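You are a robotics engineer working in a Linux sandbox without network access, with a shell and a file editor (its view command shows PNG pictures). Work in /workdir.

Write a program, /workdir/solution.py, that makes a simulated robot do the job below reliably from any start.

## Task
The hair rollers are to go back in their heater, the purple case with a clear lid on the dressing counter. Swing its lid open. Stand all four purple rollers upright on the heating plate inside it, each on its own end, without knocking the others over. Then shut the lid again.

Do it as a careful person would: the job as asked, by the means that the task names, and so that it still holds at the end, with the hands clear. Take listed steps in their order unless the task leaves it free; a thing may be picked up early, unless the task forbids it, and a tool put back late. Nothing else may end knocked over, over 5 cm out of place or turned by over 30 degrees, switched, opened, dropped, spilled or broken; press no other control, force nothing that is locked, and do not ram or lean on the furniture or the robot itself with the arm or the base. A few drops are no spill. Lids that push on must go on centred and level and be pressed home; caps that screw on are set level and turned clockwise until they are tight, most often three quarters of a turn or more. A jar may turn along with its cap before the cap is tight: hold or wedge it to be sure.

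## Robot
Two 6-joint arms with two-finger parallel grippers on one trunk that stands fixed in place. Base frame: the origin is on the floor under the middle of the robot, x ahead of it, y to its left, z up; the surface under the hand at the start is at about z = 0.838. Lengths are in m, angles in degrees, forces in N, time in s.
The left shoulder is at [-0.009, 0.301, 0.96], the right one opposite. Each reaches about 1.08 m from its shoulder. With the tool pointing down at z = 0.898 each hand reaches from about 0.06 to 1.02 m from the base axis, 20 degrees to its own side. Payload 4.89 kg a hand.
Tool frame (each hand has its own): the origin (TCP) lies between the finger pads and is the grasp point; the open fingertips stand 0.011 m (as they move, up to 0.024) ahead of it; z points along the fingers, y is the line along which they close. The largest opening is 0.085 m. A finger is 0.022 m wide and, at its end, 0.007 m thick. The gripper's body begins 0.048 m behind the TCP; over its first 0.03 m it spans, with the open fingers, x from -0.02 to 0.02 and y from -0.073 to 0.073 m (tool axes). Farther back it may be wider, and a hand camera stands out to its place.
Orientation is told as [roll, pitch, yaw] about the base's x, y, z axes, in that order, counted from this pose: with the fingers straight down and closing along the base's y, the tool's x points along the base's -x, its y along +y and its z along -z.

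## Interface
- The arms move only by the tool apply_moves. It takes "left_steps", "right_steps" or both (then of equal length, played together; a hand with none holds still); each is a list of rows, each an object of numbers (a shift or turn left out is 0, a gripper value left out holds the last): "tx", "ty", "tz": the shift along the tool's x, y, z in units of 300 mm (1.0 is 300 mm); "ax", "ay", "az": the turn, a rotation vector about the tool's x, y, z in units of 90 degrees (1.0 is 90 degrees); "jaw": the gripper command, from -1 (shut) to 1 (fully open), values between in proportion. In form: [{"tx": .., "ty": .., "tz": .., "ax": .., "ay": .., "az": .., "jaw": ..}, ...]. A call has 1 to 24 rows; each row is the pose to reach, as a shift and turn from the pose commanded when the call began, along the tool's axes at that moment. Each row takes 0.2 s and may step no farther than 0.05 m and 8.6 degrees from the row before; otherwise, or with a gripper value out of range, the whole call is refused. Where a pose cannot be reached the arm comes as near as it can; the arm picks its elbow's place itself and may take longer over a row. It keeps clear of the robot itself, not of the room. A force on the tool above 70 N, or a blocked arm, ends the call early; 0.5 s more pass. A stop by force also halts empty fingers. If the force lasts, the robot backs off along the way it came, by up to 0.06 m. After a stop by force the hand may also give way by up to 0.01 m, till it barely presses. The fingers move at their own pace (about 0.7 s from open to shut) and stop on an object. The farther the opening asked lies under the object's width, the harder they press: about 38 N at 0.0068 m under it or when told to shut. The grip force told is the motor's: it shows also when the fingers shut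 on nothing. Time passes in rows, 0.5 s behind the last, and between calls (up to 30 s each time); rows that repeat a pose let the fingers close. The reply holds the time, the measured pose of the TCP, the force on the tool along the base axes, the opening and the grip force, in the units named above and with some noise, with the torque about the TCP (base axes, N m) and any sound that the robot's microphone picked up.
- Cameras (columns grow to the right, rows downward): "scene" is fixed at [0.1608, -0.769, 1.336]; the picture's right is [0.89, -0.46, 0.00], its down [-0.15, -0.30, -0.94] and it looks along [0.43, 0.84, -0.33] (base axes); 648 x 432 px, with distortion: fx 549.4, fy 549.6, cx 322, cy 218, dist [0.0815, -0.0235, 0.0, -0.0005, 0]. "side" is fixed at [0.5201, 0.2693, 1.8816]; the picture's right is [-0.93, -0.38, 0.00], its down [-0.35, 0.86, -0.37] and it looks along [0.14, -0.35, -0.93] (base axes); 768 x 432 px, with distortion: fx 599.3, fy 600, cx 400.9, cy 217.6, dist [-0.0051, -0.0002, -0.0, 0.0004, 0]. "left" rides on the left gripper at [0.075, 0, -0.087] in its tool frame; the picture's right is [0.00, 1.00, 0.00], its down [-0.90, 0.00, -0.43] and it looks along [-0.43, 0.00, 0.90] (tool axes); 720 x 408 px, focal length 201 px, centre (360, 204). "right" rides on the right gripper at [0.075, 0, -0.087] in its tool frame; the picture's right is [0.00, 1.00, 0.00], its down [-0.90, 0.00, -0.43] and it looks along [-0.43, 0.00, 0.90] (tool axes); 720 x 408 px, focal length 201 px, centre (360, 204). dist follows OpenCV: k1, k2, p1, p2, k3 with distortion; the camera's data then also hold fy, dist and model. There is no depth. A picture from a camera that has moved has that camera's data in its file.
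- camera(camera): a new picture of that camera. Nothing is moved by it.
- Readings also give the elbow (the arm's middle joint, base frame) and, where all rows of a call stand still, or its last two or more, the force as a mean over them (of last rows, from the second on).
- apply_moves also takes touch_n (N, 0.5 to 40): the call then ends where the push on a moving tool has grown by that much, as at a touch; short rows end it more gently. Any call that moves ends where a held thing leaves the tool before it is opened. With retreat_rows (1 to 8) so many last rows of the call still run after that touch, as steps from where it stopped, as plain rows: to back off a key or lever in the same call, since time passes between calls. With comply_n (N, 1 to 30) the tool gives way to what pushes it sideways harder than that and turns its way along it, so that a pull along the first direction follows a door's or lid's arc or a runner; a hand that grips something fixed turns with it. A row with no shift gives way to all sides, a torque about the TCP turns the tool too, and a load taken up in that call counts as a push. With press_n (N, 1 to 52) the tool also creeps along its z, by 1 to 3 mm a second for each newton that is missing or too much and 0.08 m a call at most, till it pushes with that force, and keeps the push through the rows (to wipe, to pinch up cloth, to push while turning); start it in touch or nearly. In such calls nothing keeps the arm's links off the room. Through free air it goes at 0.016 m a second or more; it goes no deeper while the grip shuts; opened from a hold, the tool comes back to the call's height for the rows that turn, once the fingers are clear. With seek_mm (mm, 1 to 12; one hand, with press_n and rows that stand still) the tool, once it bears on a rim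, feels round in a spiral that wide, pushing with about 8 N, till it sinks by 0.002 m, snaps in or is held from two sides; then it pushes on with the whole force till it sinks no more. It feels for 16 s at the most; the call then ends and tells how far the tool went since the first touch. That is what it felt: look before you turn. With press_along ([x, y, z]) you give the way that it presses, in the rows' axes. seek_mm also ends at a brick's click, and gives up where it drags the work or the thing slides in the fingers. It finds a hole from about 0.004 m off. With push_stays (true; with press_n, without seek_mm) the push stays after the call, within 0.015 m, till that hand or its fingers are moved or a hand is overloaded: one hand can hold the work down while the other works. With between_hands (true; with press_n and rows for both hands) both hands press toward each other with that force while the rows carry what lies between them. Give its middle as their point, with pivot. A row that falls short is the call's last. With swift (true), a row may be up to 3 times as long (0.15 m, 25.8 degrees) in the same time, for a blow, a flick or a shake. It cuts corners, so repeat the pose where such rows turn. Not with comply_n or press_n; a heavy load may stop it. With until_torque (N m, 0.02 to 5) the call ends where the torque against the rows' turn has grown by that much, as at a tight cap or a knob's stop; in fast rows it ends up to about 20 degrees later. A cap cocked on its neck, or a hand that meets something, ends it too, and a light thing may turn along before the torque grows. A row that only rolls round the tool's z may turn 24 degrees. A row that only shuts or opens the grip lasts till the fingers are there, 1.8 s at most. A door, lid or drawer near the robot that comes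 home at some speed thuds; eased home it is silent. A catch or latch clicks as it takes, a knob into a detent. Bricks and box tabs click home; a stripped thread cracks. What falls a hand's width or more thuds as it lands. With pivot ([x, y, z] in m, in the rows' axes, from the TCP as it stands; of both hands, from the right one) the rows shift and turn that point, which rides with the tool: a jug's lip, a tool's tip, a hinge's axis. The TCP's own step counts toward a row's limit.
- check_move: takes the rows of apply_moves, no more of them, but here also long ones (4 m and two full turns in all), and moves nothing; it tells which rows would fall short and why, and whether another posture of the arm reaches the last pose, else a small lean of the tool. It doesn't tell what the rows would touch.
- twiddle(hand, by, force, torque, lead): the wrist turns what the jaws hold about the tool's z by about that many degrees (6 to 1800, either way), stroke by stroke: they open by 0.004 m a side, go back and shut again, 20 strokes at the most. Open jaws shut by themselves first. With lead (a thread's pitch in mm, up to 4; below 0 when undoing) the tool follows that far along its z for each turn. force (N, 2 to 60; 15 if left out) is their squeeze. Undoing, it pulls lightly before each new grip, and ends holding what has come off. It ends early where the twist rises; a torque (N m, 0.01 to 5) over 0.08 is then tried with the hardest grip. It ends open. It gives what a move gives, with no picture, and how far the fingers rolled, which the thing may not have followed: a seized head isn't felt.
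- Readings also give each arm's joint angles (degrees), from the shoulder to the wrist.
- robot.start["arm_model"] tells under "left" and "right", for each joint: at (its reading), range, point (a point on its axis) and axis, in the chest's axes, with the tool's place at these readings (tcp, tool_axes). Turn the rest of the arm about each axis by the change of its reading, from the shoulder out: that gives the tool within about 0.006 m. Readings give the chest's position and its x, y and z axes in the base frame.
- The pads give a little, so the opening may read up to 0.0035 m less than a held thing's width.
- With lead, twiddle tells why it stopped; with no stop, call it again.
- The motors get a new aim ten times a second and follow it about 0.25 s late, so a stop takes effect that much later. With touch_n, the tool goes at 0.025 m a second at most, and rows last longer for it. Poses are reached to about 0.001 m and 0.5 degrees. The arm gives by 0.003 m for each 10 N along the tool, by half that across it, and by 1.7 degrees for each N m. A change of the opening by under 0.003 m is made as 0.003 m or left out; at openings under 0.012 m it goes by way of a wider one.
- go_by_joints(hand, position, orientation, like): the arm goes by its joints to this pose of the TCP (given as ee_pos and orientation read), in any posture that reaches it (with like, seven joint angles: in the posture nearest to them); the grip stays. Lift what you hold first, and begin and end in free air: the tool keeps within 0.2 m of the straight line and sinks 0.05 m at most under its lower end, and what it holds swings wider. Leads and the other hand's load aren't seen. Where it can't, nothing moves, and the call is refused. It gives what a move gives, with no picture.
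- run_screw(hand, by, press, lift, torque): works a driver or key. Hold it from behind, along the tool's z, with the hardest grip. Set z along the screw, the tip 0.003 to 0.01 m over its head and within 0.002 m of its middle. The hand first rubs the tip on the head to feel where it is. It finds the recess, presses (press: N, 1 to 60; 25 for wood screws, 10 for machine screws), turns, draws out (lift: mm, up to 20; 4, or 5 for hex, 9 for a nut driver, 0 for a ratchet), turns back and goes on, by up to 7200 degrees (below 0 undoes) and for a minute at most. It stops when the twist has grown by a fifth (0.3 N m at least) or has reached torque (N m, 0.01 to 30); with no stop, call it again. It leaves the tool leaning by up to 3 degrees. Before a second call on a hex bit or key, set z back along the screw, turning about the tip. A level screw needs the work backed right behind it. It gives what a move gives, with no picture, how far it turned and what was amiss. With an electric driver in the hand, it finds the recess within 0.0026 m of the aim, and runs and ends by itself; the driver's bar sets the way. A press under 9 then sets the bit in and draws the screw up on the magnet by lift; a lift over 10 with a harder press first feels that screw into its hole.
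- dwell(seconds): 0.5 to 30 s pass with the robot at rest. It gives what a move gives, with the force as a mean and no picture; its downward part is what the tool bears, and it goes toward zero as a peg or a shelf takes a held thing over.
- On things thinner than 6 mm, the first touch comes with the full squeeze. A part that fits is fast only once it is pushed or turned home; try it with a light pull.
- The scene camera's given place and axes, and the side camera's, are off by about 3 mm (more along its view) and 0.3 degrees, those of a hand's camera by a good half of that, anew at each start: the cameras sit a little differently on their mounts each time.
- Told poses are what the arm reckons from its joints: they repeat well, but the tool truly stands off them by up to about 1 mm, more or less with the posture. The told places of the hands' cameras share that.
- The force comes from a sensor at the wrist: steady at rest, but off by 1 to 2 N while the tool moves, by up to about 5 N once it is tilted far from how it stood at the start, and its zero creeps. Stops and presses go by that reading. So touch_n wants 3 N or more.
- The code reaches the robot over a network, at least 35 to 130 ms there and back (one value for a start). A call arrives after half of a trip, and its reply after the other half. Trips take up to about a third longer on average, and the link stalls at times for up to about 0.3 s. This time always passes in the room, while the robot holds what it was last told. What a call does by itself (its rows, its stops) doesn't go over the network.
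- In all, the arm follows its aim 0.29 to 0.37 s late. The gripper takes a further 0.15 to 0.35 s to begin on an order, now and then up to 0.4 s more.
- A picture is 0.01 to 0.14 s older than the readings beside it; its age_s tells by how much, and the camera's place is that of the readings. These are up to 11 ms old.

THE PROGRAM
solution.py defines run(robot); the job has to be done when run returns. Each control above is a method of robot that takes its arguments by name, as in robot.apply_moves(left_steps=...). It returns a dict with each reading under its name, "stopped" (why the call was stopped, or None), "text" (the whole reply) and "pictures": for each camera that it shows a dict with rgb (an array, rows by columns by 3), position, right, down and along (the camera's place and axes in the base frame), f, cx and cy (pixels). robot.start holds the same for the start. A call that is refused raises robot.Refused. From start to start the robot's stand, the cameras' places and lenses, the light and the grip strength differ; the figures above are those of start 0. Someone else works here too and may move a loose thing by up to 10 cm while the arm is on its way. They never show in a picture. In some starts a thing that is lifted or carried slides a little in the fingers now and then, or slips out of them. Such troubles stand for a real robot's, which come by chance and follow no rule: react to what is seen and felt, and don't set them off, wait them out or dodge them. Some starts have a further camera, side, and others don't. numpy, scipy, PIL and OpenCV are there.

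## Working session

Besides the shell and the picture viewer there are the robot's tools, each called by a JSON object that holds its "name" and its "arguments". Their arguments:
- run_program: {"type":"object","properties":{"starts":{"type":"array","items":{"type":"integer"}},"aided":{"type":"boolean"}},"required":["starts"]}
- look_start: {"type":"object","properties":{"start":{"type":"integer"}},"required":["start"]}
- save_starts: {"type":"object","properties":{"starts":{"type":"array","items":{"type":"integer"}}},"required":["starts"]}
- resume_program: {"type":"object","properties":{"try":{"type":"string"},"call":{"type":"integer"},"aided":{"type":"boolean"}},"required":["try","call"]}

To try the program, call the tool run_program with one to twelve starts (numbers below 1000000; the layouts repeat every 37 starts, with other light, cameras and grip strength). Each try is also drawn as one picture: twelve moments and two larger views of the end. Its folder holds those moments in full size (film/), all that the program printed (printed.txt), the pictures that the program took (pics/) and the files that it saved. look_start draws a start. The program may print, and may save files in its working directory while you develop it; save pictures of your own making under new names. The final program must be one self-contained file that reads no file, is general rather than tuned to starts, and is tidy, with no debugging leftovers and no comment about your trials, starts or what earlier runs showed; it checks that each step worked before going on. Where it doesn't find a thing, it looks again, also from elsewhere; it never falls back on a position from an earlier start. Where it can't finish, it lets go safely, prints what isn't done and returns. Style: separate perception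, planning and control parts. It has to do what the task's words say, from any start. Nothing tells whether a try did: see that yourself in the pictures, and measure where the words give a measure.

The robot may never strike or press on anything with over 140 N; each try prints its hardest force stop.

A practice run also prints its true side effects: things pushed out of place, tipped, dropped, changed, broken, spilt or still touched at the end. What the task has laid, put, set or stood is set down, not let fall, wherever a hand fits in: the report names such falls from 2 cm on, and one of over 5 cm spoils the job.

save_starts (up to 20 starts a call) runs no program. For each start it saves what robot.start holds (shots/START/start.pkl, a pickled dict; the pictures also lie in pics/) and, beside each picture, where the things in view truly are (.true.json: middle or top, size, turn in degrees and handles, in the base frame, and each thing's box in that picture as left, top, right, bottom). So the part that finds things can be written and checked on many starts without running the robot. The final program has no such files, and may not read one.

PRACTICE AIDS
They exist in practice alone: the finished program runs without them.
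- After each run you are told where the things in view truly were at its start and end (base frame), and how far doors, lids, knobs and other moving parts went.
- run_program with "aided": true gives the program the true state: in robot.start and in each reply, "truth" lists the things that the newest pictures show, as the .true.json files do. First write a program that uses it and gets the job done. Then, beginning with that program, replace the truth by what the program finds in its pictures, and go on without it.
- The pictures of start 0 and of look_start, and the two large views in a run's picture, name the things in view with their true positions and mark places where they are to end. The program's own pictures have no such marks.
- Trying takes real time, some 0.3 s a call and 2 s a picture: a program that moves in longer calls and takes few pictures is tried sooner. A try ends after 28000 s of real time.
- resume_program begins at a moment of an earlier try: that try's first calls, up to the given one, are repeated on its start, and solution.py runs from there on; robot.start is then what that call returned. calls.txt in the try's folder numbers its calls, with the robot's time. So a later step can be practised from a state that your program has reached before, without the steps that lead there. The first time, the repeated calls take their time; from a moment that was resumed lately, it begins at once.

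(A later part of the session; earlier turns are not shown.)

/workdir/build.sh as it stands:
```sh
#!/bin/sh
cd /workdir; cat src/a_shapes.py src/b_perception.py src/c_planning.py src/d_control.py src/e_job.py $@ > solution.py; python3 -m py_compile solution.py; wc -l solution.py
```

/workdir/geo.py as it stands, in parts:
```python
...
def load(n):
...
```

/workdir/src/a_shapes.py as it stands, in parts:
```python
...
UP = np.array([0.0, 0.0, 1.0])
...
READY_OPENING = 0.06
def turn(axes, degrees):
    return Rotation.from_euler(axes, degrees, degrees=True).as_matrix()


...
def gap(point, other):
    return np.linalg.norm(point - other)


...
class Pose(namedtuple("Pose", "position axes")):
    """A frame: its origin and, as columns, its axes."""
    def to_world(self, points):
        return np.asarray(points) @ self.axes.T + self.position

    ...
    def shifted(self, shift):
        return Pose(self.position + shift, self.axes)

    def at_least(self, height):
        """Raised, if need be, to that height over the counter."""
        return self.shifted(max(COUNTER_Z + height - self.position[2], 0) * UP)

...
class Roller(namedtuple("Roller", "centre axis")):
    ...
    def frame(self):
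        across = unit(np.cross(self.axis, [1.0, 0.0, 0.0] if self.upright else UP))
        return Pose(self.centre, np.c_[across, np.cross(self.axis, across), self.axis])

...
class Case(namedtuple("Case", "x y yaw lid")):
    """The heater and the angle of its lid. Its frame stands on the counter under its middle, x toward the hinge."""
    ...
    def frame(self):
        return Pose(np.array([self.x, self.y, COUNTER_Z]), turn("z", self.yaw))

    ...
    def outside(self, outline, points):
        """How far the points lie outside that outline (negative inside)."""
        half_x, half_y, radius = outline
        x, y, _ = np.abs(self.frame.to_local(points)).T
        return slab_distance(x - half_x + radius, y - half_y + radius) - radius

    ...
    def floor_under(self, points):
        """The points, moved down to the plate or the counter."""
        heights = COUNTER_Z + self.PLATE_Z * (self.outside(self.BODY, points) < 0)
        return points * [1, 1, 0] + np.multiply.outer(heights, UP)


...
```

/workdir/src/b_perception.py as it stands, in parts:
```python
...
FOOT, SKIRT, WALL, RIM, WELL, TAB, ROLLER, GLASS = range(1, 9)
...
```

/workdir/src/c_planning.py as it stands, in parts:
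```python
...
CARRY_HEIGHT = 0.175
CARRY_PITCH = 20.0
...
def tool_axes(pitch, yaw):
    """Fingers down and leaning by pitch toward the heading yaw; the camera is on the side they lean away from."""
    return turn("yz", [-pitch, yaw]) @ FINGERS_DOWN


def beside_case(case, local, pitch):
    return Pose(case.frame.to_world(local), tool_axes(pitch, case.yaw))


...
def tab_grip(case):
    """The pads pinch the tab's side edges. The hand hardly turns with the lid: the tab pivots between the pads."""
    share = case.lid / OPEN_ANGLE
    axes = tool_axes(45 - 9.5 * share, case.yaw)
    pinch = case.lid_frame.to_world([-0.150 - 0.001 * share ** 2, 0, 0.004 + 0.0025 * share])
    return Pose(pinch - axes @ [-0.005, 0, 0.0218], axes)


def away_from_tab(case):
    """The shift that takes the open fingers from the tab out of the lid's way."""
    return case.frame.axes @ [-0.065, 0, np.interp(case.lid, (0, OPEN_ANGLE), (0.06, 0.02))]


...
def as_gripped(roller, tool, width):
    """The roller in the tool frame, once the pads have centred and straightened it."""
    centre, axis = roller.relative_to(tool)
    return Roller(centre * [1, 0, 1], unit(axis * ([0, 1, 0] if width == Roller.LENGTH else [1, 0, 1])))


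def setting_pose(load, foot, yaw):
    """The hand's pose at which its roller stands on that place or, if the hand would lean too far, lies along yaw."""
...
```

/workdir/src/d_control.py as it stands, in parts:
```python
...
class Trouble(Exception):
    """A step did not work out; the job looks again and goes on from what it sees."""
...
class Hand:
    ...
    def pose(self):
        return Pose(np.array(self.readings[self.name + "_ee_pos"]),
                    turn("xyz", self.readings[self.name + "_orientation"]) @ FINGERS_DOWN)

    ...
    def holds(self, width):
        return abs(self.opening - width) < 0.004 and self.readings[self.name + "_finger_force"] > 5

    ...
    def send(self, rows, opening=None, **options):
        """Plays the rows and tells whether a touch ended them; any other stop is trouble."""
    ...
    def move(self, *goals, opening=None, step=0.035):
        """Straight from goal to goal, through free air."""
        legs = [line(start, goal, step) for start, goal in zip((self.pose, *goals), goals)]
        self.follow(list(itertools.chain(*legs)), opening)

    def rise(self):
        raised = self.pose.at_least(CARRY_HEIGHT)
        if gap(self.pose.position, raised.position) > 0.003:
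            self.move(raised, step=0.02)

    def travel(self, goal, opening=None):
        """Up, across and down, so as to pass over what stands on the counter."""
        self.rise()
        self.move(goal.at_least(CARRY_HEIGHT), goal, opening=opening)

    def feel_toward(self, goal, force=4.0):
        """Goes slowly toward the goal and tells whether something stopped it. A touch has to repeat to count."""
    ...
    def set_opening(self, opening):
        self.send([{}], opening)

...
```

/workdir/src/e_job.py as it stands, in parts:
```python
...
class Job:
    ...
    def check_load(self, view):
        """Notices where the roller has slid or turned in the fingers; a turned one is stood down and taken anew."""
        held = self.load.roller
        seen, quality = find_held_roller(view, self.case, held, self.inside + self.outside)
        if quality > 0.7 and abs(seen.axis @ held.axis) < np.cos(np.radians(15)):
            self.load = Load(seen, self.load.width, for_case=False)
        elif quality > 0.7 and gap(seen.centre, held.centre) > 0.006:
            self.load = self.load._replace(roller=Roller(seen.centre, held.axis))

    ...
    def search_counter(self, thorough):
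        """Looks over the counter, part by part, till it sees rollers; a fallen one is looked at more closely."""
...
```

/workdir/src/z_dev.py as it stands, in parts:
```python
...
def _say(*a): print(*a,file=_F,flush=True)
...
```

```bash
cd /workdir && cut -c1-260 runs/010_start0/trace.txt
```

```text
/workdir/runs/010_start0
       find_case Case(0.8526 -0.0731 0.9 0.0)   1.1s
1    l 4.4 [0.4196, 0.4803, 1.2179] [0.1, 0.1, 0.0] F [0.0, -0.4, 0.1] op 0.0604 0.0   
2    r 7.7 [0.7862, -0.0299, 1.0622] [0.0, -14.9, 0.8] F [-0.6, -0.1, 0.0] op 0.06 0.0   
3 pic 0 survey_case TRUE L-0.0 R[0.515, 0.081, 0.87]t0 R[0.515, -0.019, 0.87]t0 R[0.515, -0.119, 0.87]t0 R[0.455, -0.199, 0.87]t0 C[0.85, -0.07]y0
4    r 9.3 [0.7888, -0.1189, 1.0635] [0.0, -15.0, 0.8] F [-0.4, 0.2, 0.2] op 0.0604 0.0   
5 pic 1 survey_case TRUE L-0.0 R[0.515, 0.081, 0.87]t0 R[0.515, -0.019, 0.87]t0 R[0.515, -0.119, 0.87]t0 R[0.455, -0.199, 0.87]t0 C[0.85, -0.07]y0
       find_case Case(0.8508 -0.0705 -0.2 0.0)   0.5s
       find_lid 0.0   0.2s
6    r 11.8 [0.6888, -0.0707, 0.99] [0.1, -45.1, 0.1] F [0.0, -0.1, 1.0] op 0.0604 0.1   
7 pic 2 swing_lid.check_lid TRUE L-0.0 R[0.515, 0.081, 0.87]t0 R[0.515, -0.019, 0.87]t0 R[0.515, -0.119, 0.87]t0 R[0.455, -0.199, 0.87]t0 C[0.85, -0.07]y0
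       find_case Case(0.8513 -0.0710 0.5 0.0)   0.2s
       find_lid 0.671925829423424   0.1s
8    r 16.4 [0.754, -0.0699, 0.9298] [0.0, -44.9, -0.4] F [-0.6, -0.5, 0.7] op 0.0604 0.1 {'touch_n': 4.0}  
9    r 18.5 [0.7538, -0.0698, 0.9298] [0.0, -44.9, -0.3] F [-0.8, -0.3, 0.9] op 0.0401 37.2   
10    r 24.0 [0.9177, -0.0713, 1.0797] [0.1, -36.1, -0.2] F [-1.5, 0.6, 0.4] op 0.0401 36.9   
11    r 25.1 [0.9391, -0.0711, 1.0767] [-0.2, -35.4, -0.4] F [-0.7, -1.1, 1.7] op 0.0401 37.5   
12    r 26.4 [0.9387, -0.0712, 1.0759] [-0.2, -35.6, -0.4] F [-0.8, 0.0, 1.0] op 0.0604 0.0   
13    r 27.8 [0.8739, -0.0709, 1.096] [-0.2, -35.6, -0.4] F [0.2, -0.3, 0.6] op 0.0604 0.1   
14 pic 3 swing_lid.check_lid TRUE L99.9 R[0.515, 0.081, 0.87]t0 R[0.515, -0.019, 0.87]t0 R[0.515, -0.119, 0.87]t0 R[0.455, -0.199, 0.87]t0 C[0.851, -0.071]y0
       find_case Case(0.8531 -0.0711 -0.3 100.0)   0.5s
       find_lid 101.56789480849038   0.3s
15    r 30.2 [0.7866, -0.0249, 1.063] [0.2, -15.1, -0.4] F [0.3, -0.1, 0.1] op 0.0604 0.1   
16 pic 4 survey_case TRUE L99.9 R[0.515, 0.081, 0.87]t0 R[0.515, -0.019, 0.87]t0 R[0.515, -0.119, 0.87]t0 R[0.455, -0.199, 0.87]t0 C[0.851, -0.071]y0
17    r 31.8 [0.7858, -0.1154, 1.0634] [-0.2, -15.0, 0.2] F [-0.2, -0.3, 0.1] op 0.0604 0.1   
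18 pic 5 survey_case TRUE L99.9 R[0.515, 0.081, 0.87]t0 R[0.515, -0.019, 0.87]t0 R[0.515, -0.119, 0.87]t0 R[0.455, -0.199, 0.87]t0 C[0.851, -0.071]y0
       find_case Case(0.8510 -0.0710 -0.5 100.0)   0.7s
       find_rollers []   0.0s
19    r 34.9 [0.5805, -0.1305, 1.1083] [0.1, -0.1, -0.3] F [-0.1, 0.1, -0.4] op 0.0604 0.0   
20 pic 6 choose_pick.search_counter.rollers_around TRUE L99.9 R[0.515, 0.081, 0.87]t0 R[0.515, -0.019, 0.87]t0 R[0.515, -0.119, 0.87]t0 R[0.455, -0.199, 0.87]t0 C[0.851, -0.071]y0
21    r 36.7 [0.5806, -0.0111, 1.1066] [0.0, 0.0, 0.2] F [0.5, -0.5, -0.1] op 0.0604 0.0   
22 pic 7 choose_pick.search_counter.rollers_around TRUE L99.9 R[0.515, 0.081, 0.87]t0 R[0.515, -0.019, 0.87]t0 R[0.515, -0.119, 0.87]t0 R[0.455, -0.199, 0.87]t0 C[0.851, -0.071]y0
       find_rollers [R([0.4541, -0.1995, 0.87] t=0), R([0.5146, 0.0805, 0.87] t=0), R([0.5143, -0.1193, 0.87] t=0), R([0.5147, -0.0195, 0.87] t=0)]   1.1s
       next_pick ('R([0.5143, -0.1193, 0.87] t=0)', [0.5116, -0.1193, 0.8895], [0.34, -0.0, -0.94], [0.01, 1.0, -0.0], 0.06, 0.03)
23    r 40.0 [0.5121, -0.1196, 0.9512] [-0.1, -19.7, -0.7] F [-0.1, 0.1, 0.7] op 0.0604 0.1   
24 pic 8 pick_up TRUE L99.9 R[0.515, 0.081, 0.87]t0 R[0.515, -0.019, 0.87]t0 R[0.515, -0.119, 0.87]t0 R[0.455, -0.199, 0.87]t0 C[0.851, -0.071]y0
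       find_again R([0.5151, -0.1194, 0.87] t=0) was R([0.5143, -0.1193, 0.87] t=0) R([0.5151, -0.1194, 0.87] t=0) q=0.86
25    r 43.5 [0.5128, -0.1184, 0.8895] [-0.3, -20.2, -0.1] F [-0.2, -0.3, 0.4] op 0.0604 0.0 {'touch_n': 4.0}  
26 pic 9 pick_up TRUE L99.9 R[0.515, 0.081, 0.87]t0 R[0.515, -0.019, 0.87]t0 R[0.515, -0.119, 0.87]t0 R[0.455, -0.199, 0.87]t0 C[0.851, -0.071]y0
       find_again R([0.5147, -0.119, 0.87] t=0) was R([0.5151, -0.1194, 0.87] t=0) R([0.5147, -0.119, 0.87] t=0) q=0.95
27    r 45.7 [0.5128, -0.1186, 0.8896] [-0.2, -20.2, -0.1] F [-0.2, -0.3, 0.9] op 0.03 38.2   
28    r 47.8 [0.5123, -0.1193, 1.0125] [-0.2, -20.2, -0.1] F [-0.3, -0.5, -0.6] op 0.03 37.2   
29 pic 10 pick_up TRUE L99.9 R[0.515, 0.081, 0.87]t0 R[0.515, -0.019, 0.87]t0 R[0.515, -0.12, 0.993]t0 R[0.455, -0.199, 0.87]t0 C[0.851, -0.071]y0
       find_held_roller R([0.004, 0.0, 0.0183] t=23 [-0.4, 0.0, -0.92]) q=0.98 exp R([0.0046, -0.0, 0.0192] t=20 [-0.35, -0.0, -0.94])  0.0s
30    r 50.2 [0.7516, -0.0709, 1.028] [0.4, -20.1, -0.9] F [-0.4, -0.3, -0.5] op 0.03 37.5   
31 pic 11 put_down TRUE L99.9 R[0.515, 0.081, 0.87]t0 R[0.515, -0.019, 0.87]t0 R[0.754, -0.071, 1.008]t1y-91.0 R[0.455, -0.199, 0.87]t0 C[0.851, -0.071]y0
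       find_held_roller R([0.0052, 0.0, 0.0179] t=23 [-0.39, 0.0, -0.92]) q=0.73 exp R([0.0046, -0.0, 0.0192] t=20 [-0.35, -0.0, -0.94])  0.0s
       find_case Case(0.8508 -0.0710 -0.6 100.0)   0.4s
32    r 52.4 [0.871, -0.1348, 1.0129] [0.2, -20.2, -0.8] F [-0.6, 0.1, 0.1] op 0.03 37.7   
33    r 57.1 [0.8723, -0.1343, 0.925] [-0.3, -20.0, -0.1] F [-0.2, -0.5, 1.3] op 0.03 38.2 {'touch_n': 3.5} stopped in row 21 (right hand): the force on the tool changed by as much as was asked; the commanded pose now  
34    r 58.1 [0.8722, -0.1343, 0.925] [-0.3, -20.0, -0.1] F [-0.3, -0.4, 1.3] op 0.03 38.0 {'touch_n': 3.5} stopped in row 3 (right hand): the force on the tool changed by as much as was asked; the commanded pose now l 
35    r 59.4 [0.8722, -0.1342, 0.9249] [-0.3, -20.0, -0.6] F [0.0, -0.2, 0.8] op 0.0445 0.0   
36    r 61.1 [0.8721, -0.1344, 1.0131] [-0.3, -20.0, -0.6] F [-0.3, -0.4, -0.2] op 0.0445 0.0   
37    r 63.0 [0.785, -0.0258, 1.0625] [0.3, -15.4, -0.4] F [0.1, -0.1, 0.4] op 0.0604 0.2   
38 pic 12 survey_case TRUE L100.0 R[0.515, 0.081, 0.87]t0 R[0.515, -0.019, 0.87]t0 R[0.874, -0.135, 0.905]t0 R[0.455, -0.199, 0.87]t0 C[0.851, -0.071]y0
39    r 64.6 [0.785, -0.1153, 1.0639] [-0.3, -15.0, -0.7] F [-0.3, -0.1, 0.2] op 0.0604 0.1   
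40 pic 13 survey_case TRUE L100.0 R[0.515, 0.081, 0.87]t0 R[0.515, -0.019, 0.87]t0 R[0.874, -0.135, 0.905]t0 R[0.455, -0.199, 0.87]t0 C[0.851, -0.071]y0
       find_case Case(0.8511 -0.0706 -0.4 100.0)   0.6s
       find_rollers [R([0.8754, -0.1364, 0.905] t=0)]   0.2s
41    r 67.6 [0.5811, -0.1311, 1.1084] [0.1, 0.2, 0.3] F [-0.1, 0.0, 0.3] op 0.0604 0.2   
42 pic 14 choose_pick.search_counter.rollers_around TRUE L100.0 R[0.515, 0.081, 0.87]t0 R[0.515, -0.019, 0.87]t0 R[0.874, -0.135, 0.905]t0 R[0.455, -0.199, 0.87]t0 C[0.851, -0.071]y0
43    r 69.4 [0.5823, -0.0105, 1.1077] [0.2, 0.1, -0.2] F [-0.4, -0.1, -0.1] op 0.0604 0.1   
44 pic 15 choose_pick.search_counter.rollers_around TRUE L100.0 R[0.515, 0.081, 0.87]t0 R[0.515, -0.019, 0.87]t0 R[0.874, -0.135, 0.905]t0 R[0.455, -0.199, 0.87]t0 C[0.851, -0.071]y0
       find_rollers [R([0.4543, -0.1997, 0.87] t=0), R([0.5148, 0.0805, 0.87] t=0), R([0.5149, -0.0194, 0.87] t=0)]   0.9s
       next_pick ('R([0.5149, -0.0194, 0.87] t=0)', [0.5121, -0.0194, 0.8895], [0.34, -0.0, -0.94], [0.01, 1.0, 0.0], 0.06, 0.03)
45    r 72.3 [0.512, -0.0203, 0.9497] [0.0, -20.2, -0.2] F [-0.2, -0.1, 0.8] op 0.0604 0.2   
46 pic 16 pick_up TRUE L100.0 R[0.515, 0.081, 0.87]t0 R[0.515, -0.019, 0.87]t0 R[0.874, -0.135, 0.905]t0 R[0.455, -0.199, 0.87]t0 C[0.851, -0.071]y0
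       find_again R([0.5154, -0.0192, 0.87] t=0) was R([0.5149, -0.0194, 0.87] t=0) R([0.5154, -0.0192, 0.87] t=0) q=0.86
47    r 75.7 [0.513, -0.0195, 0.8901] [0.0, -20.2, -0.7] F [0.1, -0.1, 0.4] op 0.0604 0.1 {'touch_n': 4.0}  
48 pic 17 pick_up TRUE L100.0 R[0.515, 0.081, 0.87]t0 R[0.515, -0.019, 0.87]t0 R[0.874, -0.135, 0.905]t0 R[0.455, -0.199, 0.87]t0 C[0.851, -0.071]y0
       find_again R([0.5154, -0.019, 0.87] t=0) was R([0.5154, -0.0192, 0.87] t=0) R([0.5154, -0.019, 0.87] t=0) q=0.94
49    r 77.3 [0.513, -0.0196, 0.8902] [-0.1, -20.1, -0.7] F [0.1, -0.2, 0.5] op 0.03 38.3   
50    r 79.4 [0.5132, -0.0191, 1.0127] [0.0, -20.1, -0.7] F [-0.3, -0.1, -0.3] op 0.03 37.7   
51 pic 18 pick_up TRUE L100.0 R[0.515, 0.081, 0.87]t0 R[0.515, -0.019, 0.993]t0 R[0.874, -0.135, 0.905]t0 R[0.455, -0.199, 0.87]t0 C[0.851, -0.071]y0
       find_held_roller R([0.0045, 0.0, 0.0184] t=22 [-0.38, 0.0, -0.92]) q=0.98 exp R([0.0047, 0.0, 0.0198] t=20 [-0.34, -0.0, -0.94])  0.0s
52    r 81.8 [0.7515, -0.0697, 1.0272] [-0.2, -19.6, -0.2] F [-0.2, -0.3, -0.2] op 0.03 37.6   
53 pic 19 put_down TRUE L100.0 R[0.515, 0.081, 0.87]t0 R[0.753, -0.07, 1.007]t1y-90.0 R[0.874, -0.135, 0.905]t0 R[0.455, -0.199, 0.87]t0 C[0.851, -0.071]y0
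       find_held_roller R([0.0071, 0.0, 0.0172] t=21 [-0.36, 0.0, -0.93]) q=0.68 exp R([0.0047, 0.0, 0.0198] t=20 [-0.34, -0.0, -0.94])  0.0s
       find_case Case(0.8507 -0.0709 -0.2 100.0)   0.3s
54    r 83.9 [0.8717, -0.0501, 1.0133] [-0.1, -20.3, -0.2] F [-0.1, -0.2, 0.1] op 0.03 38.1   
55    r 88.6 [0.8726, -0.0495, 0.9256] [-0.1, -20.3, -0.2] F [-0.2, -0.2, 1.4] op 0.03 37.4 {'touch_n': 3.5} stopped in row 21 (right hand): the force on the tool changed by as much as was asked; the commanded pose now  
56    r 89.6 [0.8724, -0.0495, 0.9256] [-0.1, -20.3, -0.2] F [-0.2, -0.3, 1.3] op 0.03 37.5 {'touch_n': 3.5} stopped in row 2 (right hand): the force on the tool changed by as much as was asked; the commanded pose now l 
57    r 90.9 [0.8724, -0.0496, 0.9256] [0.1, -19.9, -0.3] F [0.0, -0.4, 0.6] op 0.0445 0.0   
58    r 92.6 [0.8726, -0.0494, 1.0127] [0.1, -19.9, -0.3] F [-0.1, -0.2, -0.3] op 0.0445 0.0   
59    r 94.0 [0.7851, -0.0254, 1.0632] [-0.1, -15.2, -0.2] F [-0.2, -0.2, 0.2] op 0.0604 0.0   
60 pic 20 survey_case TRUE L100.1 R[0.515, 0.081, 0.87]t0 R[0.874, -0.05, 0.905]t0 R[0.874, -0.135, 0.905]t0 R[0.455, -0.199, 0.87]t0 C[0.851, -0.071]y0
61    r 95.6 [0.7855, -0.116, 1.0624] [0.2, -14.9, -0.2] F [-0.2, 0.0, -0.2] op 0.0604 0.1   
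62 pic 21 survey_case TRUE L100.1 R[0.515, 0.081, 0.87]t0 R[0.874, -0.05, 0.905]t0 R[0.874, -0.135, 0.905]t0 R[0.455, -0.199, 0.87]t0 C[0.851, -0.071]y0
       find_case Case(0.8512 -0.0706 -0.5 100.0)   0.7s
       find_rollers [R([0.875, -0.1365, 0.905] t=0), R([0.8747, -0.0505, 0.905] t=0)]   0.5s
63    r 99.0 [0.5814, -0.13, 1.1076] [-0.2, -0.2, -0.2] F [0.1, 0.1, -0.5] op 0.0604 0.0   
64 pic 22 choose_pick.search_counter.rollers_around TRUE L100.1 R[0.515, 0.081, 0.87]t0 R[0.874, -0.05, 0.905]t0 R[0.874, -0.135, 0.905]t0 R[0.455, -0.199, 0.87]t0 C[0.851, -0.071]y0
65    r 100.7 [0.5809, -0.0108, 1.1084] [0.3, 0.1, 0.3] F [-0.2, 0.1, -0.4] op 0.0604 0.1   
66 pic 23 choose_pick.search_counter.rollers_around TRUE L100.1 R[0.515, 0.081, 0.87]t0 R[0.874, -0.05, 0.905]t0 R[0.874, -0.135, 0.905]t0 R[0.455, -0.199, 0.87]t0 C[0.851, -0.071]y0
       find_rollers [R([0.4541, -0.1996, 0.87] t=0), R([0.5147, 0.0806, 0.87] t=0)]   0.6s
       next_pick ('R([0.5147, 0.0806, 0.87] t=0)', [0.512, 0.0806, 0.8895], [0.34, -0.0, -0.94], [0.01, 1.0, 0.0], 0.06, 0.03)
67    r 103.5 [0.512, 0.0803, 0.9501] [-0.3, -19.8, -0.8] F [-0.1, 0.4, 0.9] op 0.0604 0.1   
68 pic 24 pick_up TRUE L100.1 R[0.515, 0.081, 0.87]t0 R[0.874, -0.05, 0.905]t0 R[0.874, -0.135, 0.905]t0 R[0.455, -0.199, 0.87]t0
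       find_again R([0.5151, 0.0807, 0.87] t=0) was R([0.5147, 0.0806, 0.87] t=0) R([0.5151, 0.0807, 0.87] t=0) q=0.86
69    r 106.9 [0.5129, 0.0809, 0.889] [0.2, -20.0, -0.4] F [0.1, -0.6, 0.7] op 0.0604 0.1 {'touch_n': 4.0}  
70 pic 25 pick_up TRUE L100.1 R[0.515, 0.081, 0.87]t0 R[0.874, -0.05, 0.905]t0 R[0.874, -0.135, 0.905]t0 R[0.455, -0.199, 0.87]t0
       find_again R([0.515, 0.081, 0.87] t=0) was R([0.5151, 0.0807, 0.87] t=0) R([0.515, 0.081, 0.87] t=0) q=0.91
71    r 108.5 [0.5129, 0.0809, 0.8892] [0.2, -20.0, -0.4] F [0.0, -0.3, 1.0] op 0.03 37.9   
72    r 110.6 [0.5128, 0.0808, 1.0134] [0.2, -20.0, -0.5] F [-0.3, -0.3, -0.6] op 0.03 37.5   
73 pic 26 pick_up TRUE L100.1 R[0.515, 0.08, 0.994]t0 R[0.874, -0.05, 0.905]t0 R[0.874, -0.135, 0.905]t0 R[0.455, -0.199, 0.87]t0 C[0.851, -0.071]y0
       find_held_roller R([0.0034, 0.0, 0.0192] t=26 [-0.44, 0.0, -0.9]) q=0.89 exp R([0.0045, -0.0, 0.0188] t=20 [-0.34, 0.0, -0.94])  0.0s
74    r 113.4 [0.7513, -0.0695, 1.0282] [-0.1, -20.3, -0.3] F [-0.7, 0.1, -0.4] op 0.03 38.1   
75 pic 27 put_down TRUE L100.1 R[0.753, -0.069, 1.009]t0 R[0.874, -0.05, 0.905]t0 R[0.874, -0.135, 0.905]t0 R[0.455, -0.199, 0.87]t0 C[0.851, -0.071]y0
       find_held_roller R([0.006, 0.0, 0.0169] t=23 [-0.39, 0.0, -0.92]) q=0.72 exp R([0.0045, -0.0, 0.0188] t=20 [-0.34, 0.0, -0.94])  0.0s
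       find_case Case(0.8511 -0.0706 -0.2 100.0)   0.4s
76    r 115.4 [0.8247, -0.0914, 1.0127] [0.1, -19.8, -0.4] F [-0.2, -0.5, 0.0] op 0.03 37.6   
77    r 120.0 [0.8251, -0.0913, 0.9246] [0.1, -19.9, -0.4] F [-0.5, -0.3, 1.5] op 0.03 38.3 {'touch_n': 3.5} stopped in row 21 (right hand): the force on the tool changed by as much as was asked; the commanded pose now  
78    r 121.1 [0.825, -0.0913, 0.9246] [0.1, -19.8, -0.4] F [-0.4, -0.1, 1.5] op 0.03 37.8 {'touch_n': 3.5} stopped in row 2 (right hand): the force on the tool changed by as much as was asked; the commanded pose now l 
79    r 122.3 [0.8249, -0.0913, 0.9245] [-0.2, -20.3, -0.3] F [-0.3, -0.2, 0.6] op 0.0445 0.2   
80    r 124.0 [0.8246, -0.0916, 1.013] [-0.1, -20.3, -0.3] F [-0.3, -0.2, -0.2] op 0.0445 0.0   
81    r 125.5 [0.7863, -0.0251, 1.0631] [0.0, -14.7, -0.2] F [-0.2, 0.0, 0.0] op 0.0604 0.1   
82 pic 28 survey_case TRUE L100.1 R[0.827, -0.092, 0.905]t0 R[0.874, -0.05, 0.905]t0 R[0.874, -0.135, 0.905]t0 R[0.455, -0.199, 0.87]t0 C[0.851, -0.071]y0
83    r 127.1 [0.7867, -0.1162, 1.0633] [0.1, -15.1, -0.1] F [-0.1, 0.1, 0.0] op 0.0604 0.0   
84 pic 29 survey_case TRUE L100.1 R[0.827, -0.092, 0.905]t0 R[0.874, -0.05, 0.905]t0 R[0.874, -0.135, 0.905]t0 R[0.455, -0.199, 0.87]t0 C[0.851, -0.071]y0
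       find_case Case(0.8512 -0.0707 -0.5 100.0)   0.5s
       find_rollers [R([0.8753, -0.1362, 0.905] t=0), R([0.8743, -0.0505, 0.905] t=0), R([0.8278, -0.0921, 0.905] t=0)]   0.7s
85    r 130.6 [0.5808, -0.1304, 1.1074] [-0.1, 0.0, -0.1] F [-0.2, 0.0, -0.2] op 0.0604 0.1   
86 pic 30 choose_pick.search_counter.rollers_around TRUE L100.1 R[0.827, -0.092, 0.905]t0 R[0.874, -0.05, 0.905]t0 R[0.874, -0.135, 0.905]t0 R[0.455, -0.199, 0.87]t0 C[0.851, -0.071]y0
87    r 132.4 [0.5815, -0.0101, 1.1084] [-0.1, 0.0, 0.0] F [-0.3, -0.3, -0.1] op 0.0604 0.0   
88 pic 31 choose_pick.search_counter.rollers_around TRUE L100.1 R[0.827, -0.092, 0.905]t0 R[0.874, -0.05, 0.905]t0 R[0.874, -0.135, 0.905]t0 R[0.455, -0.199, 0.87]t0 C[0.851, -0.071]y0
       find_rollers [R([0.4542, -0.1996, 0.87] t=0)]   0.4s
       next_pick ('R([0.4542, -0.1996, 0.87] t=0)', [0.4515, -0.1996, 0.8895], [0.34, -0.0, -0.94], [0.01, 1.0, 0.0], 0.06, 0.03)
89    r 135.6 [0.4513, -0.2, 0.9493] [0.4, -19.9, -0.2] F [-0.3, -0.1, 0.9] op 0.0604 0.0   
90 pic 32 pick_up TRUE L100.1 R[0.827, -0.092, 0.905]t0 R[0.874, -0.05, 0.905]t0 R[0.874, -0.135, 0.905]t0 R[0.455, -0.199, 0.87]t0
       find_again R([0.4549, -0.1991, 0.87] t=0) was R([0.4542, -0.1996, 0.87] t=0) R([0.4549, -0.1991, 0.87] t=0) q=0.90
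91    r 138.8 [0.453, -0.1988, 0.8897] [-0.2, -20.1, -0.4] F [0.2, 0.0, 0.5] op 0.0604 0.1 {'touch_n': 4.0}  
92 pic 33 pick_up TRUE L100.1 R[0.827, -0.092, 0.905]t0 R[0.874, -0.05, 0.905]t0 R[0.874, -0.135, 0.905]t0 R[0.455, -0.199, 0.87]t0
       find_again R([0.4549, -0.1988, 0.87] t=0) was R([0.4549, -0.1991, 0.87] t=0) R([0.4549, -0.1988, 0.87] t=0) q=0.97
93    r 140.4 [0.4529, -0.1988, 0.8898] [-0.2, -20.2, -0.4] F [0.0, -0.2, 0.8] op 0.03 37.6   
94    r 142.5 [0.4531, -0.1989, 1.0129] [-0.2, -20.1, -0.4] F [-0.2, -0.4, -0.4] op 0.03 37.4   
95 pic 34 pick_up TRUE L100.1 R[0.827, -0.092, 0.905]t0 R[0.874, -0.05, 0.905]t0 R[0.874, -0.135, 0.905]t0 R[0.455, -0.199, 0.993]t0
       find_held_roller R([0.0052, 0.0, 0.0191] t=21 [-0.37, 0.0, -0.93]) q=0.96 exp R([0.005, -0.0, 0.0193] t=20 [-0.35, -0.0, -0.94])  0.0s
96    r 145.5 [0.7519, -0.0708, 1.0269] [0.0, -19.9, -0.6] F [-0.1, -0.3, 0.4] op 0.03 38.0   
97 pic 35 put_down TRUE L100.1 R[0.827, -0.092, 0.905]t0 R[0.874, -0.05, 0.905]t0 R[0.874, -0.135, 0.905]t0 R[0.754, -0.071, 1.007]t0 C[0.851, -0.071]y0
       find_held_roller R([0.006, 0.0, 0.0175] t=23 [-0.39, 0.0, -0.92]) q=0.61 exp R([0.005, -0.0, 0.0193] t=20 [-0.35, -0.0, -0.94])  0.0s
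       find_case Case(0.8512 -0.0708 -0.3 100.0)   0.3s
98    r 147.5 [0.8249, -0.0083, 1.0136] [0.1, -20.3, -0.2] F [-0.6, -0.3, -0.1] op 0.03 37.8   
99    r 152.2 [0.826, -0.008, 0.9254] [0.1, -20.3, -0.2] F [-0.3, -0.2, 1.4] op 0.03 37.7 {'touch_n': 3.5} stopped in row 21 (right hand): the force on the tool changed by as much as was asked; the commanded pose now  
100    r 153.3 [0.8259, -0.008, 0.9254] [0.0, -20.3, -0.2] F [0.1, -0.2, 0.8] op 0.03 37.4 {'touch_n': 3.5} stopped in row 2 (right hand): the force on the tool changed by as much as was asked; the commanded pose now l 
101    r 154.5 [0.8259, -0.0079, 0.9254] [-0.4, -20.1, -0.5] F [0.0, -0.5, 0.7] op 0.0445 0.1   
102    r 156.2 [0.8258, -0.008, 1.0128] [-0.4, -20.1, -0.5] F [-0.3, -0.3, -0.3] op 0.0445 0.0   
103    r 157.5 [0.7863, -0.0264, 1.0628] [0.0, -15.2, -0.2] F [-0.3, -0.6, 0.1] op 0.0604 0.1   
104 pic 36 survey_case TRUE L100.2 R[0.827, -0.092, 0.905]t0 R[0.874, -0.05, 0.905]t0 R[0.874, -0.135, 0.905]t0 R[0.828, -0.009, 0.905]t0 C[0.851, -0.071]y0
105    r 159.1 [0.7856, -0.1152, 1.0634] [0.2, -14.9, -0.2] F [-0.2, 0.5, 0.4] op 0.0604 0.1   
106 pic 37 survey_case TRUE L100.2 R[0.827, -0.092, 0.905]t0 R[0.874, -0.05, 0.905]t0 R[0.874, -0.135, 0.905]t0 R[0.828, -0.009, 0.905]t0 C[0.851, -0.071]y0
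       find_case Case(0.8509 -0.0708 -0.6 100.0)   0.6s
       find_rollers [R([0.8283, -0.0087, 0.905] t=0), R([0.8748, -0.1362, 0.905] t=0), R([0.8742, -0.0507, 0.905] t=0), R([0.8276, -0.0923, 0.905] t=0)]   1.1s
107    r 162.2 [0.8743, -0.0709, 1.0959] [-0.1, -35.5, -0.7] F [-0.4, -0.6, 0.6] op 0.0604 0.1   
108 pic 38 shut_lid.swing_lid.check_lid TRUE L100.2 R[0.827, -0.092, 0.905]t0 R[0.874, -0.05, 0.905]t0 R[0.874, -0.135, 0.905]t0 R[0.828, -0.009, 0.905]t0 C[0.851, -0.071]y0
       find_case Case(0.8533 -0.0703 -0.5 100.0)   0.3s
       find_lid 102.22306382667175   0.2s
109    r 166.2 [0.9388, -0.0719, 1.0765] [-0.1, -35.5, -0.7] F [-0.6, -0.3, 0.5] op 0.0604 0.0 {'touch_n': 4.0}  
110    r 168.1 [0.939, -0.0715, 1.0763] [0.0, -35.6, -0.5] F [0.4, -0.3, 0.4] op 0.0401 38.0   
111    r 173.6 [0.7532, -0.0699, 0.9428] [0.2, -44.6, -0.5] F [-3.5, -0.9, 2.5] op 0.0401 38.3   
112    r 174.5 [0.7537, -0.0693, 0.9309] [-0.1, -45.0, -0.7] F [-4.9, 0.2, 2.4] op 0.0401 37.9   
113    r 175.7 [0.7556, -0.0702, 0.9309] [-0.1, -44.9, -0.7] F [-0.5, -0.2, 1.1] op 0.0604 0.1   
114    r 177.4 [0.69, -0.0697, 0.9907] [0.0, -45.0, -0.7] F [0.3, -0.3, 0.5] op 0.0604 0.1   
115 pic 39 shut_lid.swing_lid.check_lid TRUE L1.0 R[0.828, -0.092, 0.905]t0 R[0.876, -0.05, 0.905]t0 R[0.875, -0.135, 0.905]t0 R[0.829, -0.008, 0.905]t0 C[0.853, -0.071]y-1
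       find_case Case(0.8539 -0.0715 -0.4 0.5)   0.2s
       find_lid 1.8151328050000652   0.1s
116    r 178.9 [0.6904, -0.0697, 1.0131] [-0.1, -44.9, -0.7] F [0.0, -0.3, 0.3] op 0.0604 0.1   
117    r 180.6 [0.8215, -0.0706, 1.0375] [0.0, -19.9, -0.6] F [-0.8, -0.1, -0.1] op 0.0 31.0   
118    r 183.4 [0.8208, -0.0699, 0.9929] [0.0, -20.0, -0.6] F [-0.7, -0.3, 0.9] op 0.0 27.6 {'touch_n': 4.0} stopped in row 11 (right hand): the force on the tool changed by as much as was asked; the commanded pose now  
119    r 184.4 [0.8206, -0.0699, 0.9929] [0.0, -20.0, -0.6] F [-1.0, -0.5, 1.6] op 0.0 28.3 {'touch_n': 4.0} stopped in row 2 (right hand): the force on the tool changed by as much as was asked; the commanded pose now l 
120    r 187.1 [0.8206, -0.0699, 0.9928] [0.0, -20.2, -0.6] F [-0.5, -0.8, 7.5] op 0.0 27.5 {'press_n': 8}  
121    r 188.2 [0.8213, -0.0707, 1.0332] [0.0, -20.0, -0.6] F [-0.1, -0.3, -0.6] op 0.0 30.5   
122    r 189.4 [0.7858, -0.0247, 1.0636] [0.0, -14.9, -0.6] F [0.1, -0.6, 0.0] op 0.06 0.0   
123 pic 40 survey_case TRUE L-0.0 R[0.828, -0.092, 0.905]t0 R[0.876, -0.05, 0.905]t0 R[0.875, -0.135, 0.905]t0 R[0.829, -0.008, 0.905]t0 C[0.853, -0.071]y-1
124    r 191.0 [0.7856, -0.1155, 1.0632] [0.1, -14.9, -0.6] F [-0.2, 0.1, 0.0] op 0.06 0.1   
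125 pic 41 survey_case TRUE L-0.0 R[0.828, -0.092, 0.905]t0 R[0.876, -0.05, 0.905]t0 R[0.875, -0.135, 0.905]t0 R[0.829, -0.008, 0.905]t0 C[0.853, -0.071]y-1
       find_case Case(0.8527 -0.0713 -0.7 0.5)   0.4s
       find_lid 0.001579584378231677   0.2s
       find_again R([0.8316, -0.0081, 0.905] t=0) was R([0.8303, -0.0091, 0.905] t=0) R([0.8316, -0.0081, 0.905] t=0) q=0.75
       find_again R([0.8772, -0.1368, 0.905] t=0) was R([0.8765, -0.1367, 0.905] t=0) R([0.8772, -0.1368, 0.905] t=0) q=0.81
       find_again R([0.8764, -0.0504, 0.905] t=0) was R([0.876, -0.0512, 0.905] t=0) R([0.8764, -0.0504, 0.905] t=0) q=0.85
       find_again R([0.8297, -0.0923, 0.905] t=0) was R([0.8294, -0.0926, 0.905] t=0) R([0.8297, -0.0923, 0.905] t=0) q=0.68
126    r 196.0 [0.4196, -0.4784, 1.2185] [0.0, 0.0, 0.0] F [-0.1, -0.1, -0.1] op 0.06 0.1   
>>> The rollers stand in the shut case.
```

View /workdir/runs/010_start0/film.png

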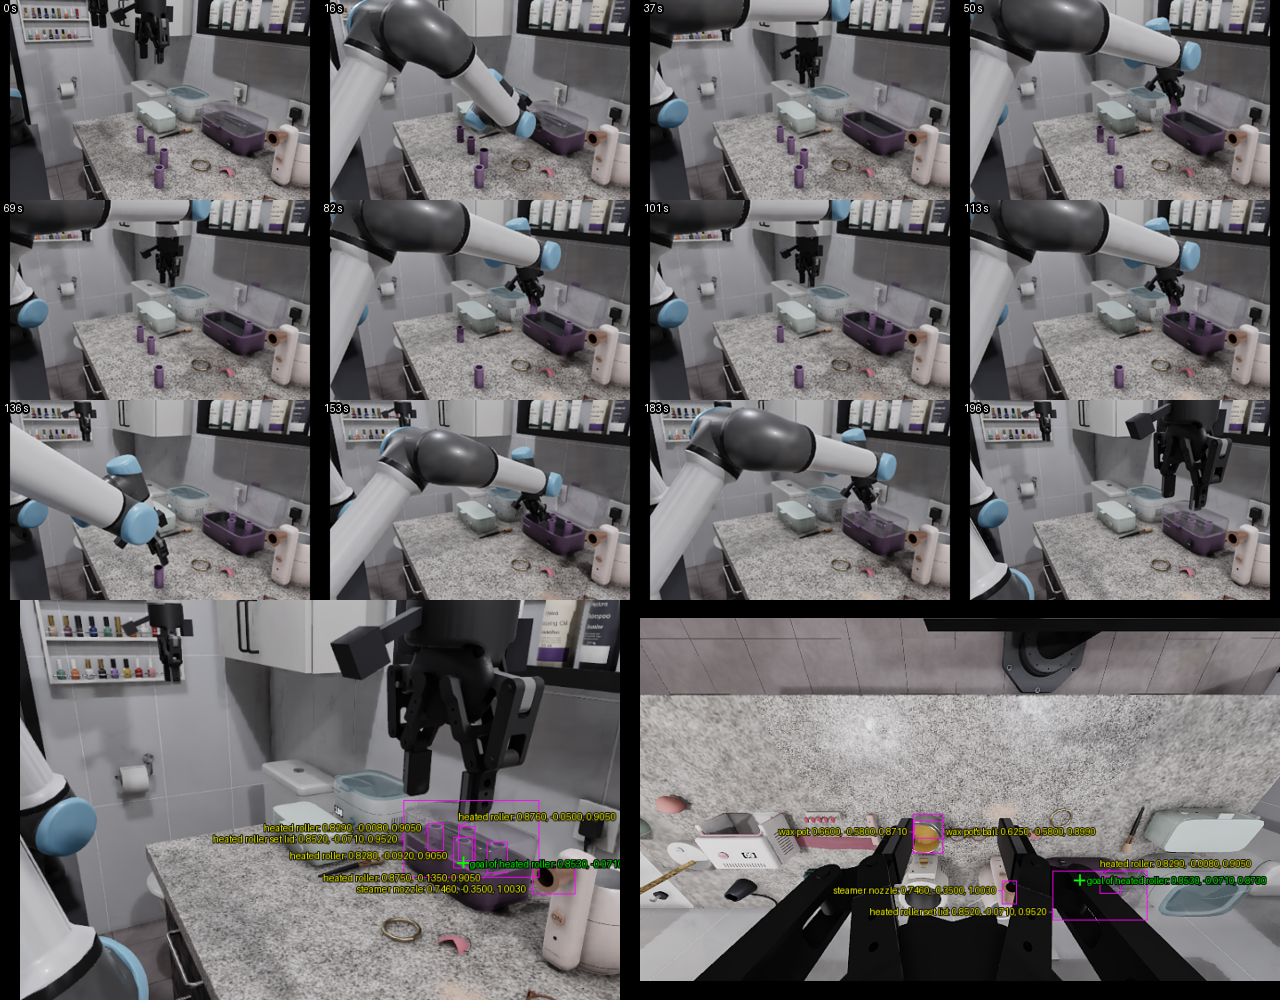

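```bash
cd /workdir && python3 - <<'EOF'
p='src/e_job.py'; s=open(p).read()
s=s.replace('''        held = self.load.roller
        seen, quality''','''        if not self.hand.holds(self.load.width):
            raise Trouble("the roller slipped out of the fingers")
        held = self.load.roller
        seen, quality''')
open(p,'w').write(s)
EOF
cat > src/z_fault.py <<'EOF'


# ---- staged mishaps for testing the recovery (never part of the final program); start = 600000 + 100*kind + k
import os as _os
_N=int(_os.getcwd().split('start')[-1].split('_')[0]);_KIND,_K=divmod(_N-600000,100);_RNG=np.random.default_rng(_N)
_COUNT={}
def _due(tag,n):
    _COUNT[tag]=_COUNT.get(tag,-1)+1
    return _COUNT[tag]==n
def _drop(job):
    _say('*** STAGED DROP at',np.round(job.hand.pose.position,3))
    job.hand.send([{}],0.045);job.hand.send([{}],0.0)
    raise Trouble('staged slip')
_pick,_put,_set,_swing,_survey=Job.pick_up,Job.put_down,Job.set_down,Job.swing_lid,Job.survey_case
def _tilted(p,a=25): return Pose(p.position,turn('z',_RNG.uniform(0,360))@np.eye(3)@p.axes) if False else Pose(p.position,Rotation.from_rotvec(_RNG.normal(size=3)*[1,1,1]*a/2,degrees=True).as_matrix()@p.axes)
def pick_up(self,roller,grasp):
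    if _KIND==6 and _due('pick',_K%4):
        da=(30,-30,22,-20)[_K//4%4];_say('*** STAGED TURN',da)
        axes=tool_axes(CARRY_PITCH+da,0);g=grasp._replace(pose=Pose(roller.centre+0.012*UP-0.008*axes[:,2],axes))
        look=self.look;calls=[0]
        def fake():
            calls[0]+=1
            if calls[0]==3:
                self.hand.move(Pose(self.hand.pose.position,tool_axes(CARRY_PITCH,0)))
                self.load=self.load._replace(roller=as_gripped(roller,grasp.pose,grasp.width))
            return look()
        self.look=fake
        try: return _pick(self,roller,g)
        finally: del self.look
    if _KIND==7 and _due('pick',_K%4):
        d=np.array([(0,0,0.012),(0.008,0,0.005),(-0.008,0,0.008),(0,0,0.018)][_K//4%4]);_say('*** STAGED SLIDE',d)
        look=self.look;calls=[0]
        def fake():
            calls[0]+=1
            if calls[0]==3: self.load=self.load._replace(roller=as_gripped(roller,grasp.pose,grasp.width))
            return look()
        self.look=fake
        try: return _pick(self,roller,grasp._replace(pose=grasp.pose.shifted(d)))
        finally: del self.look
    if _KIND==11 and _due('pick',_K%3):
        _pick(self,roller,grasp);self.free_spots.pop()
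        rest=self.outside;near=min(rest,key=lambda r:gap(r.centre,roller.centre))
        foot=[near.centre+[0,0.044*np.sign(roller.centre[1]-near.centre[1]),0],near.centre+[0.035,0,0],roller.centre+[0.075,0.0,0],roller.centre+[-0.1,0,0]][_K//3%4]
        _say('*** STAGED ROLLER MOVE to',foot)
        _set(self,setting_pose(self.load,self.case.floor_under(foot),90*(_K//3%4==0)))
        self.outside.append(roller)
    _pick(self,roller,grasp)
    if _KIND in(1,2,3) and _due('pick',_K%4):
        h=self.hand
        if _KIND==1: h.move(_tilted(grasp.pose.shifted([0,0,0.03]),30))
        if _KIND==2: h.move(_tilted(h.pose,10))
        if _KIND==3: h.move(_tilted(Pose(h.pose.position+_RNG.uniform(0.3,0.8)*(beside_case(self.case,(-0.1,0,0.19),20).position-h.pose.position),h.pose.axes),10))
        _drop(self)
def set_down(self,pose):
    if _KIND in(4,5) and _due('set',_K%4):
        self.hand.travel(_tilted(pose.at_least(CARRY_HEIGHT),10) if _KIND==4 else pose.at_least(CARRY_HEIGHT))
        if _KIND==5: self.hand.move(_tilted(pose.at_least(0.135),14))
        _drop(self)
    _set(self,pose)
def _shove(self,d,yaw=0):
    _say('*** STAGED CASE MOVE',d,yaw)
    h=self.hand;c=self.case;back=h.pose
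    if c.lid<5:
        g=tab_grip(c);h.move(g.shifted(away_from_tab(c)),opening=READY_OPENING);h.feel_toward(g);h.set_opening(0)
        g2=tab_grip(Case(c.x+d[0],c.y+d[1],c.yaw+yaw,0));h.move(g2,step=0.008);h.set_opening(READY_OPENING);h.move(g2.shifted(away_from_tab(c)))
    else:
        def at(c,z): return Pose(c.frame.to_world([-0.0655,0,z]),tool_axes(0,c.yaw+90))
        h.travel(at(c,0.12),0.025);h.feel_toward(at(c,0.088));h.set_opening(0)
        c2=Case(c.x+d[0],c.y+d[1],c.yaw+yaw,0);h.move(at(c2,0.088),step=0.006);h.set_opening(0.025);h.rise()
    h.travel(back,READY_OPENING)
_MOVES=[((0,0.06),0),((-0.08,0),0),((0.05,0),0),((-0.05,-0.05),15),((0.0,0.05),-20),((0.09,0),0),((-0.02,0.1),0),((0.04,-0.05),10)]
def swing_lid(self,angle):
    if _KIND==8 and _due('swing',0): _shove(self,*_MOVES[_K%8])
    if _KIND==12 and _due('swing',1): _shove(self,*_MOVES[_K%8])
    if _KIND==10 and _due('swing',_K%2):
        global lid_swing
        real=lid_swing;part=(20,45,65,85)[_K//2%4];_say('*** STAGED TAB SLIP at',part)
        h=self.hand;holds=h.holds;state=[]
        def short(case,a): state.append(1);return real(case,part)
        lid_swing=short;h.holds=lambda w: holds(w) and not state
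        try: return _swing(self,angle)
        finally: lid_swing=real;del h.holds
    _swing(self,angle)
_choose=Job.choose_pick
def choose_pick(self):
    if _KIND==9 and _due('choose',_K//8%4): _shove(self,*_MOVES[_K%8])
    return _choose(self)
Job.pick_up,Job.set_down,Job.swing_lid,Job.choose_pick=pick_up,set_down,swing_lid,choose_pick
EOF
./build.sh src/z_dev.py src/z_fault.py
cat > tr.sh <<'EOF'
#!/bin/sh
# compact trace from the staged mishap on
awk '/\*\*\*/{on=1} on' $1/trace.txt | grep -v "^[0-9]*    [lr] .*[0-9] *$" | grep -v "^[0-9]*    [lr] .*touch_n': [0-9.]*} *$" | sed -e 's/stopped in row.*asked.*/TOUCH/' -e 's/choose_pick.search_counter.//' -e 's/   [0-9.]*s$//' | cut -c1-${3:-250} | head -${2:-60}
EOF
chmod +x tr.sh
```

```text
1276 solution.py
```

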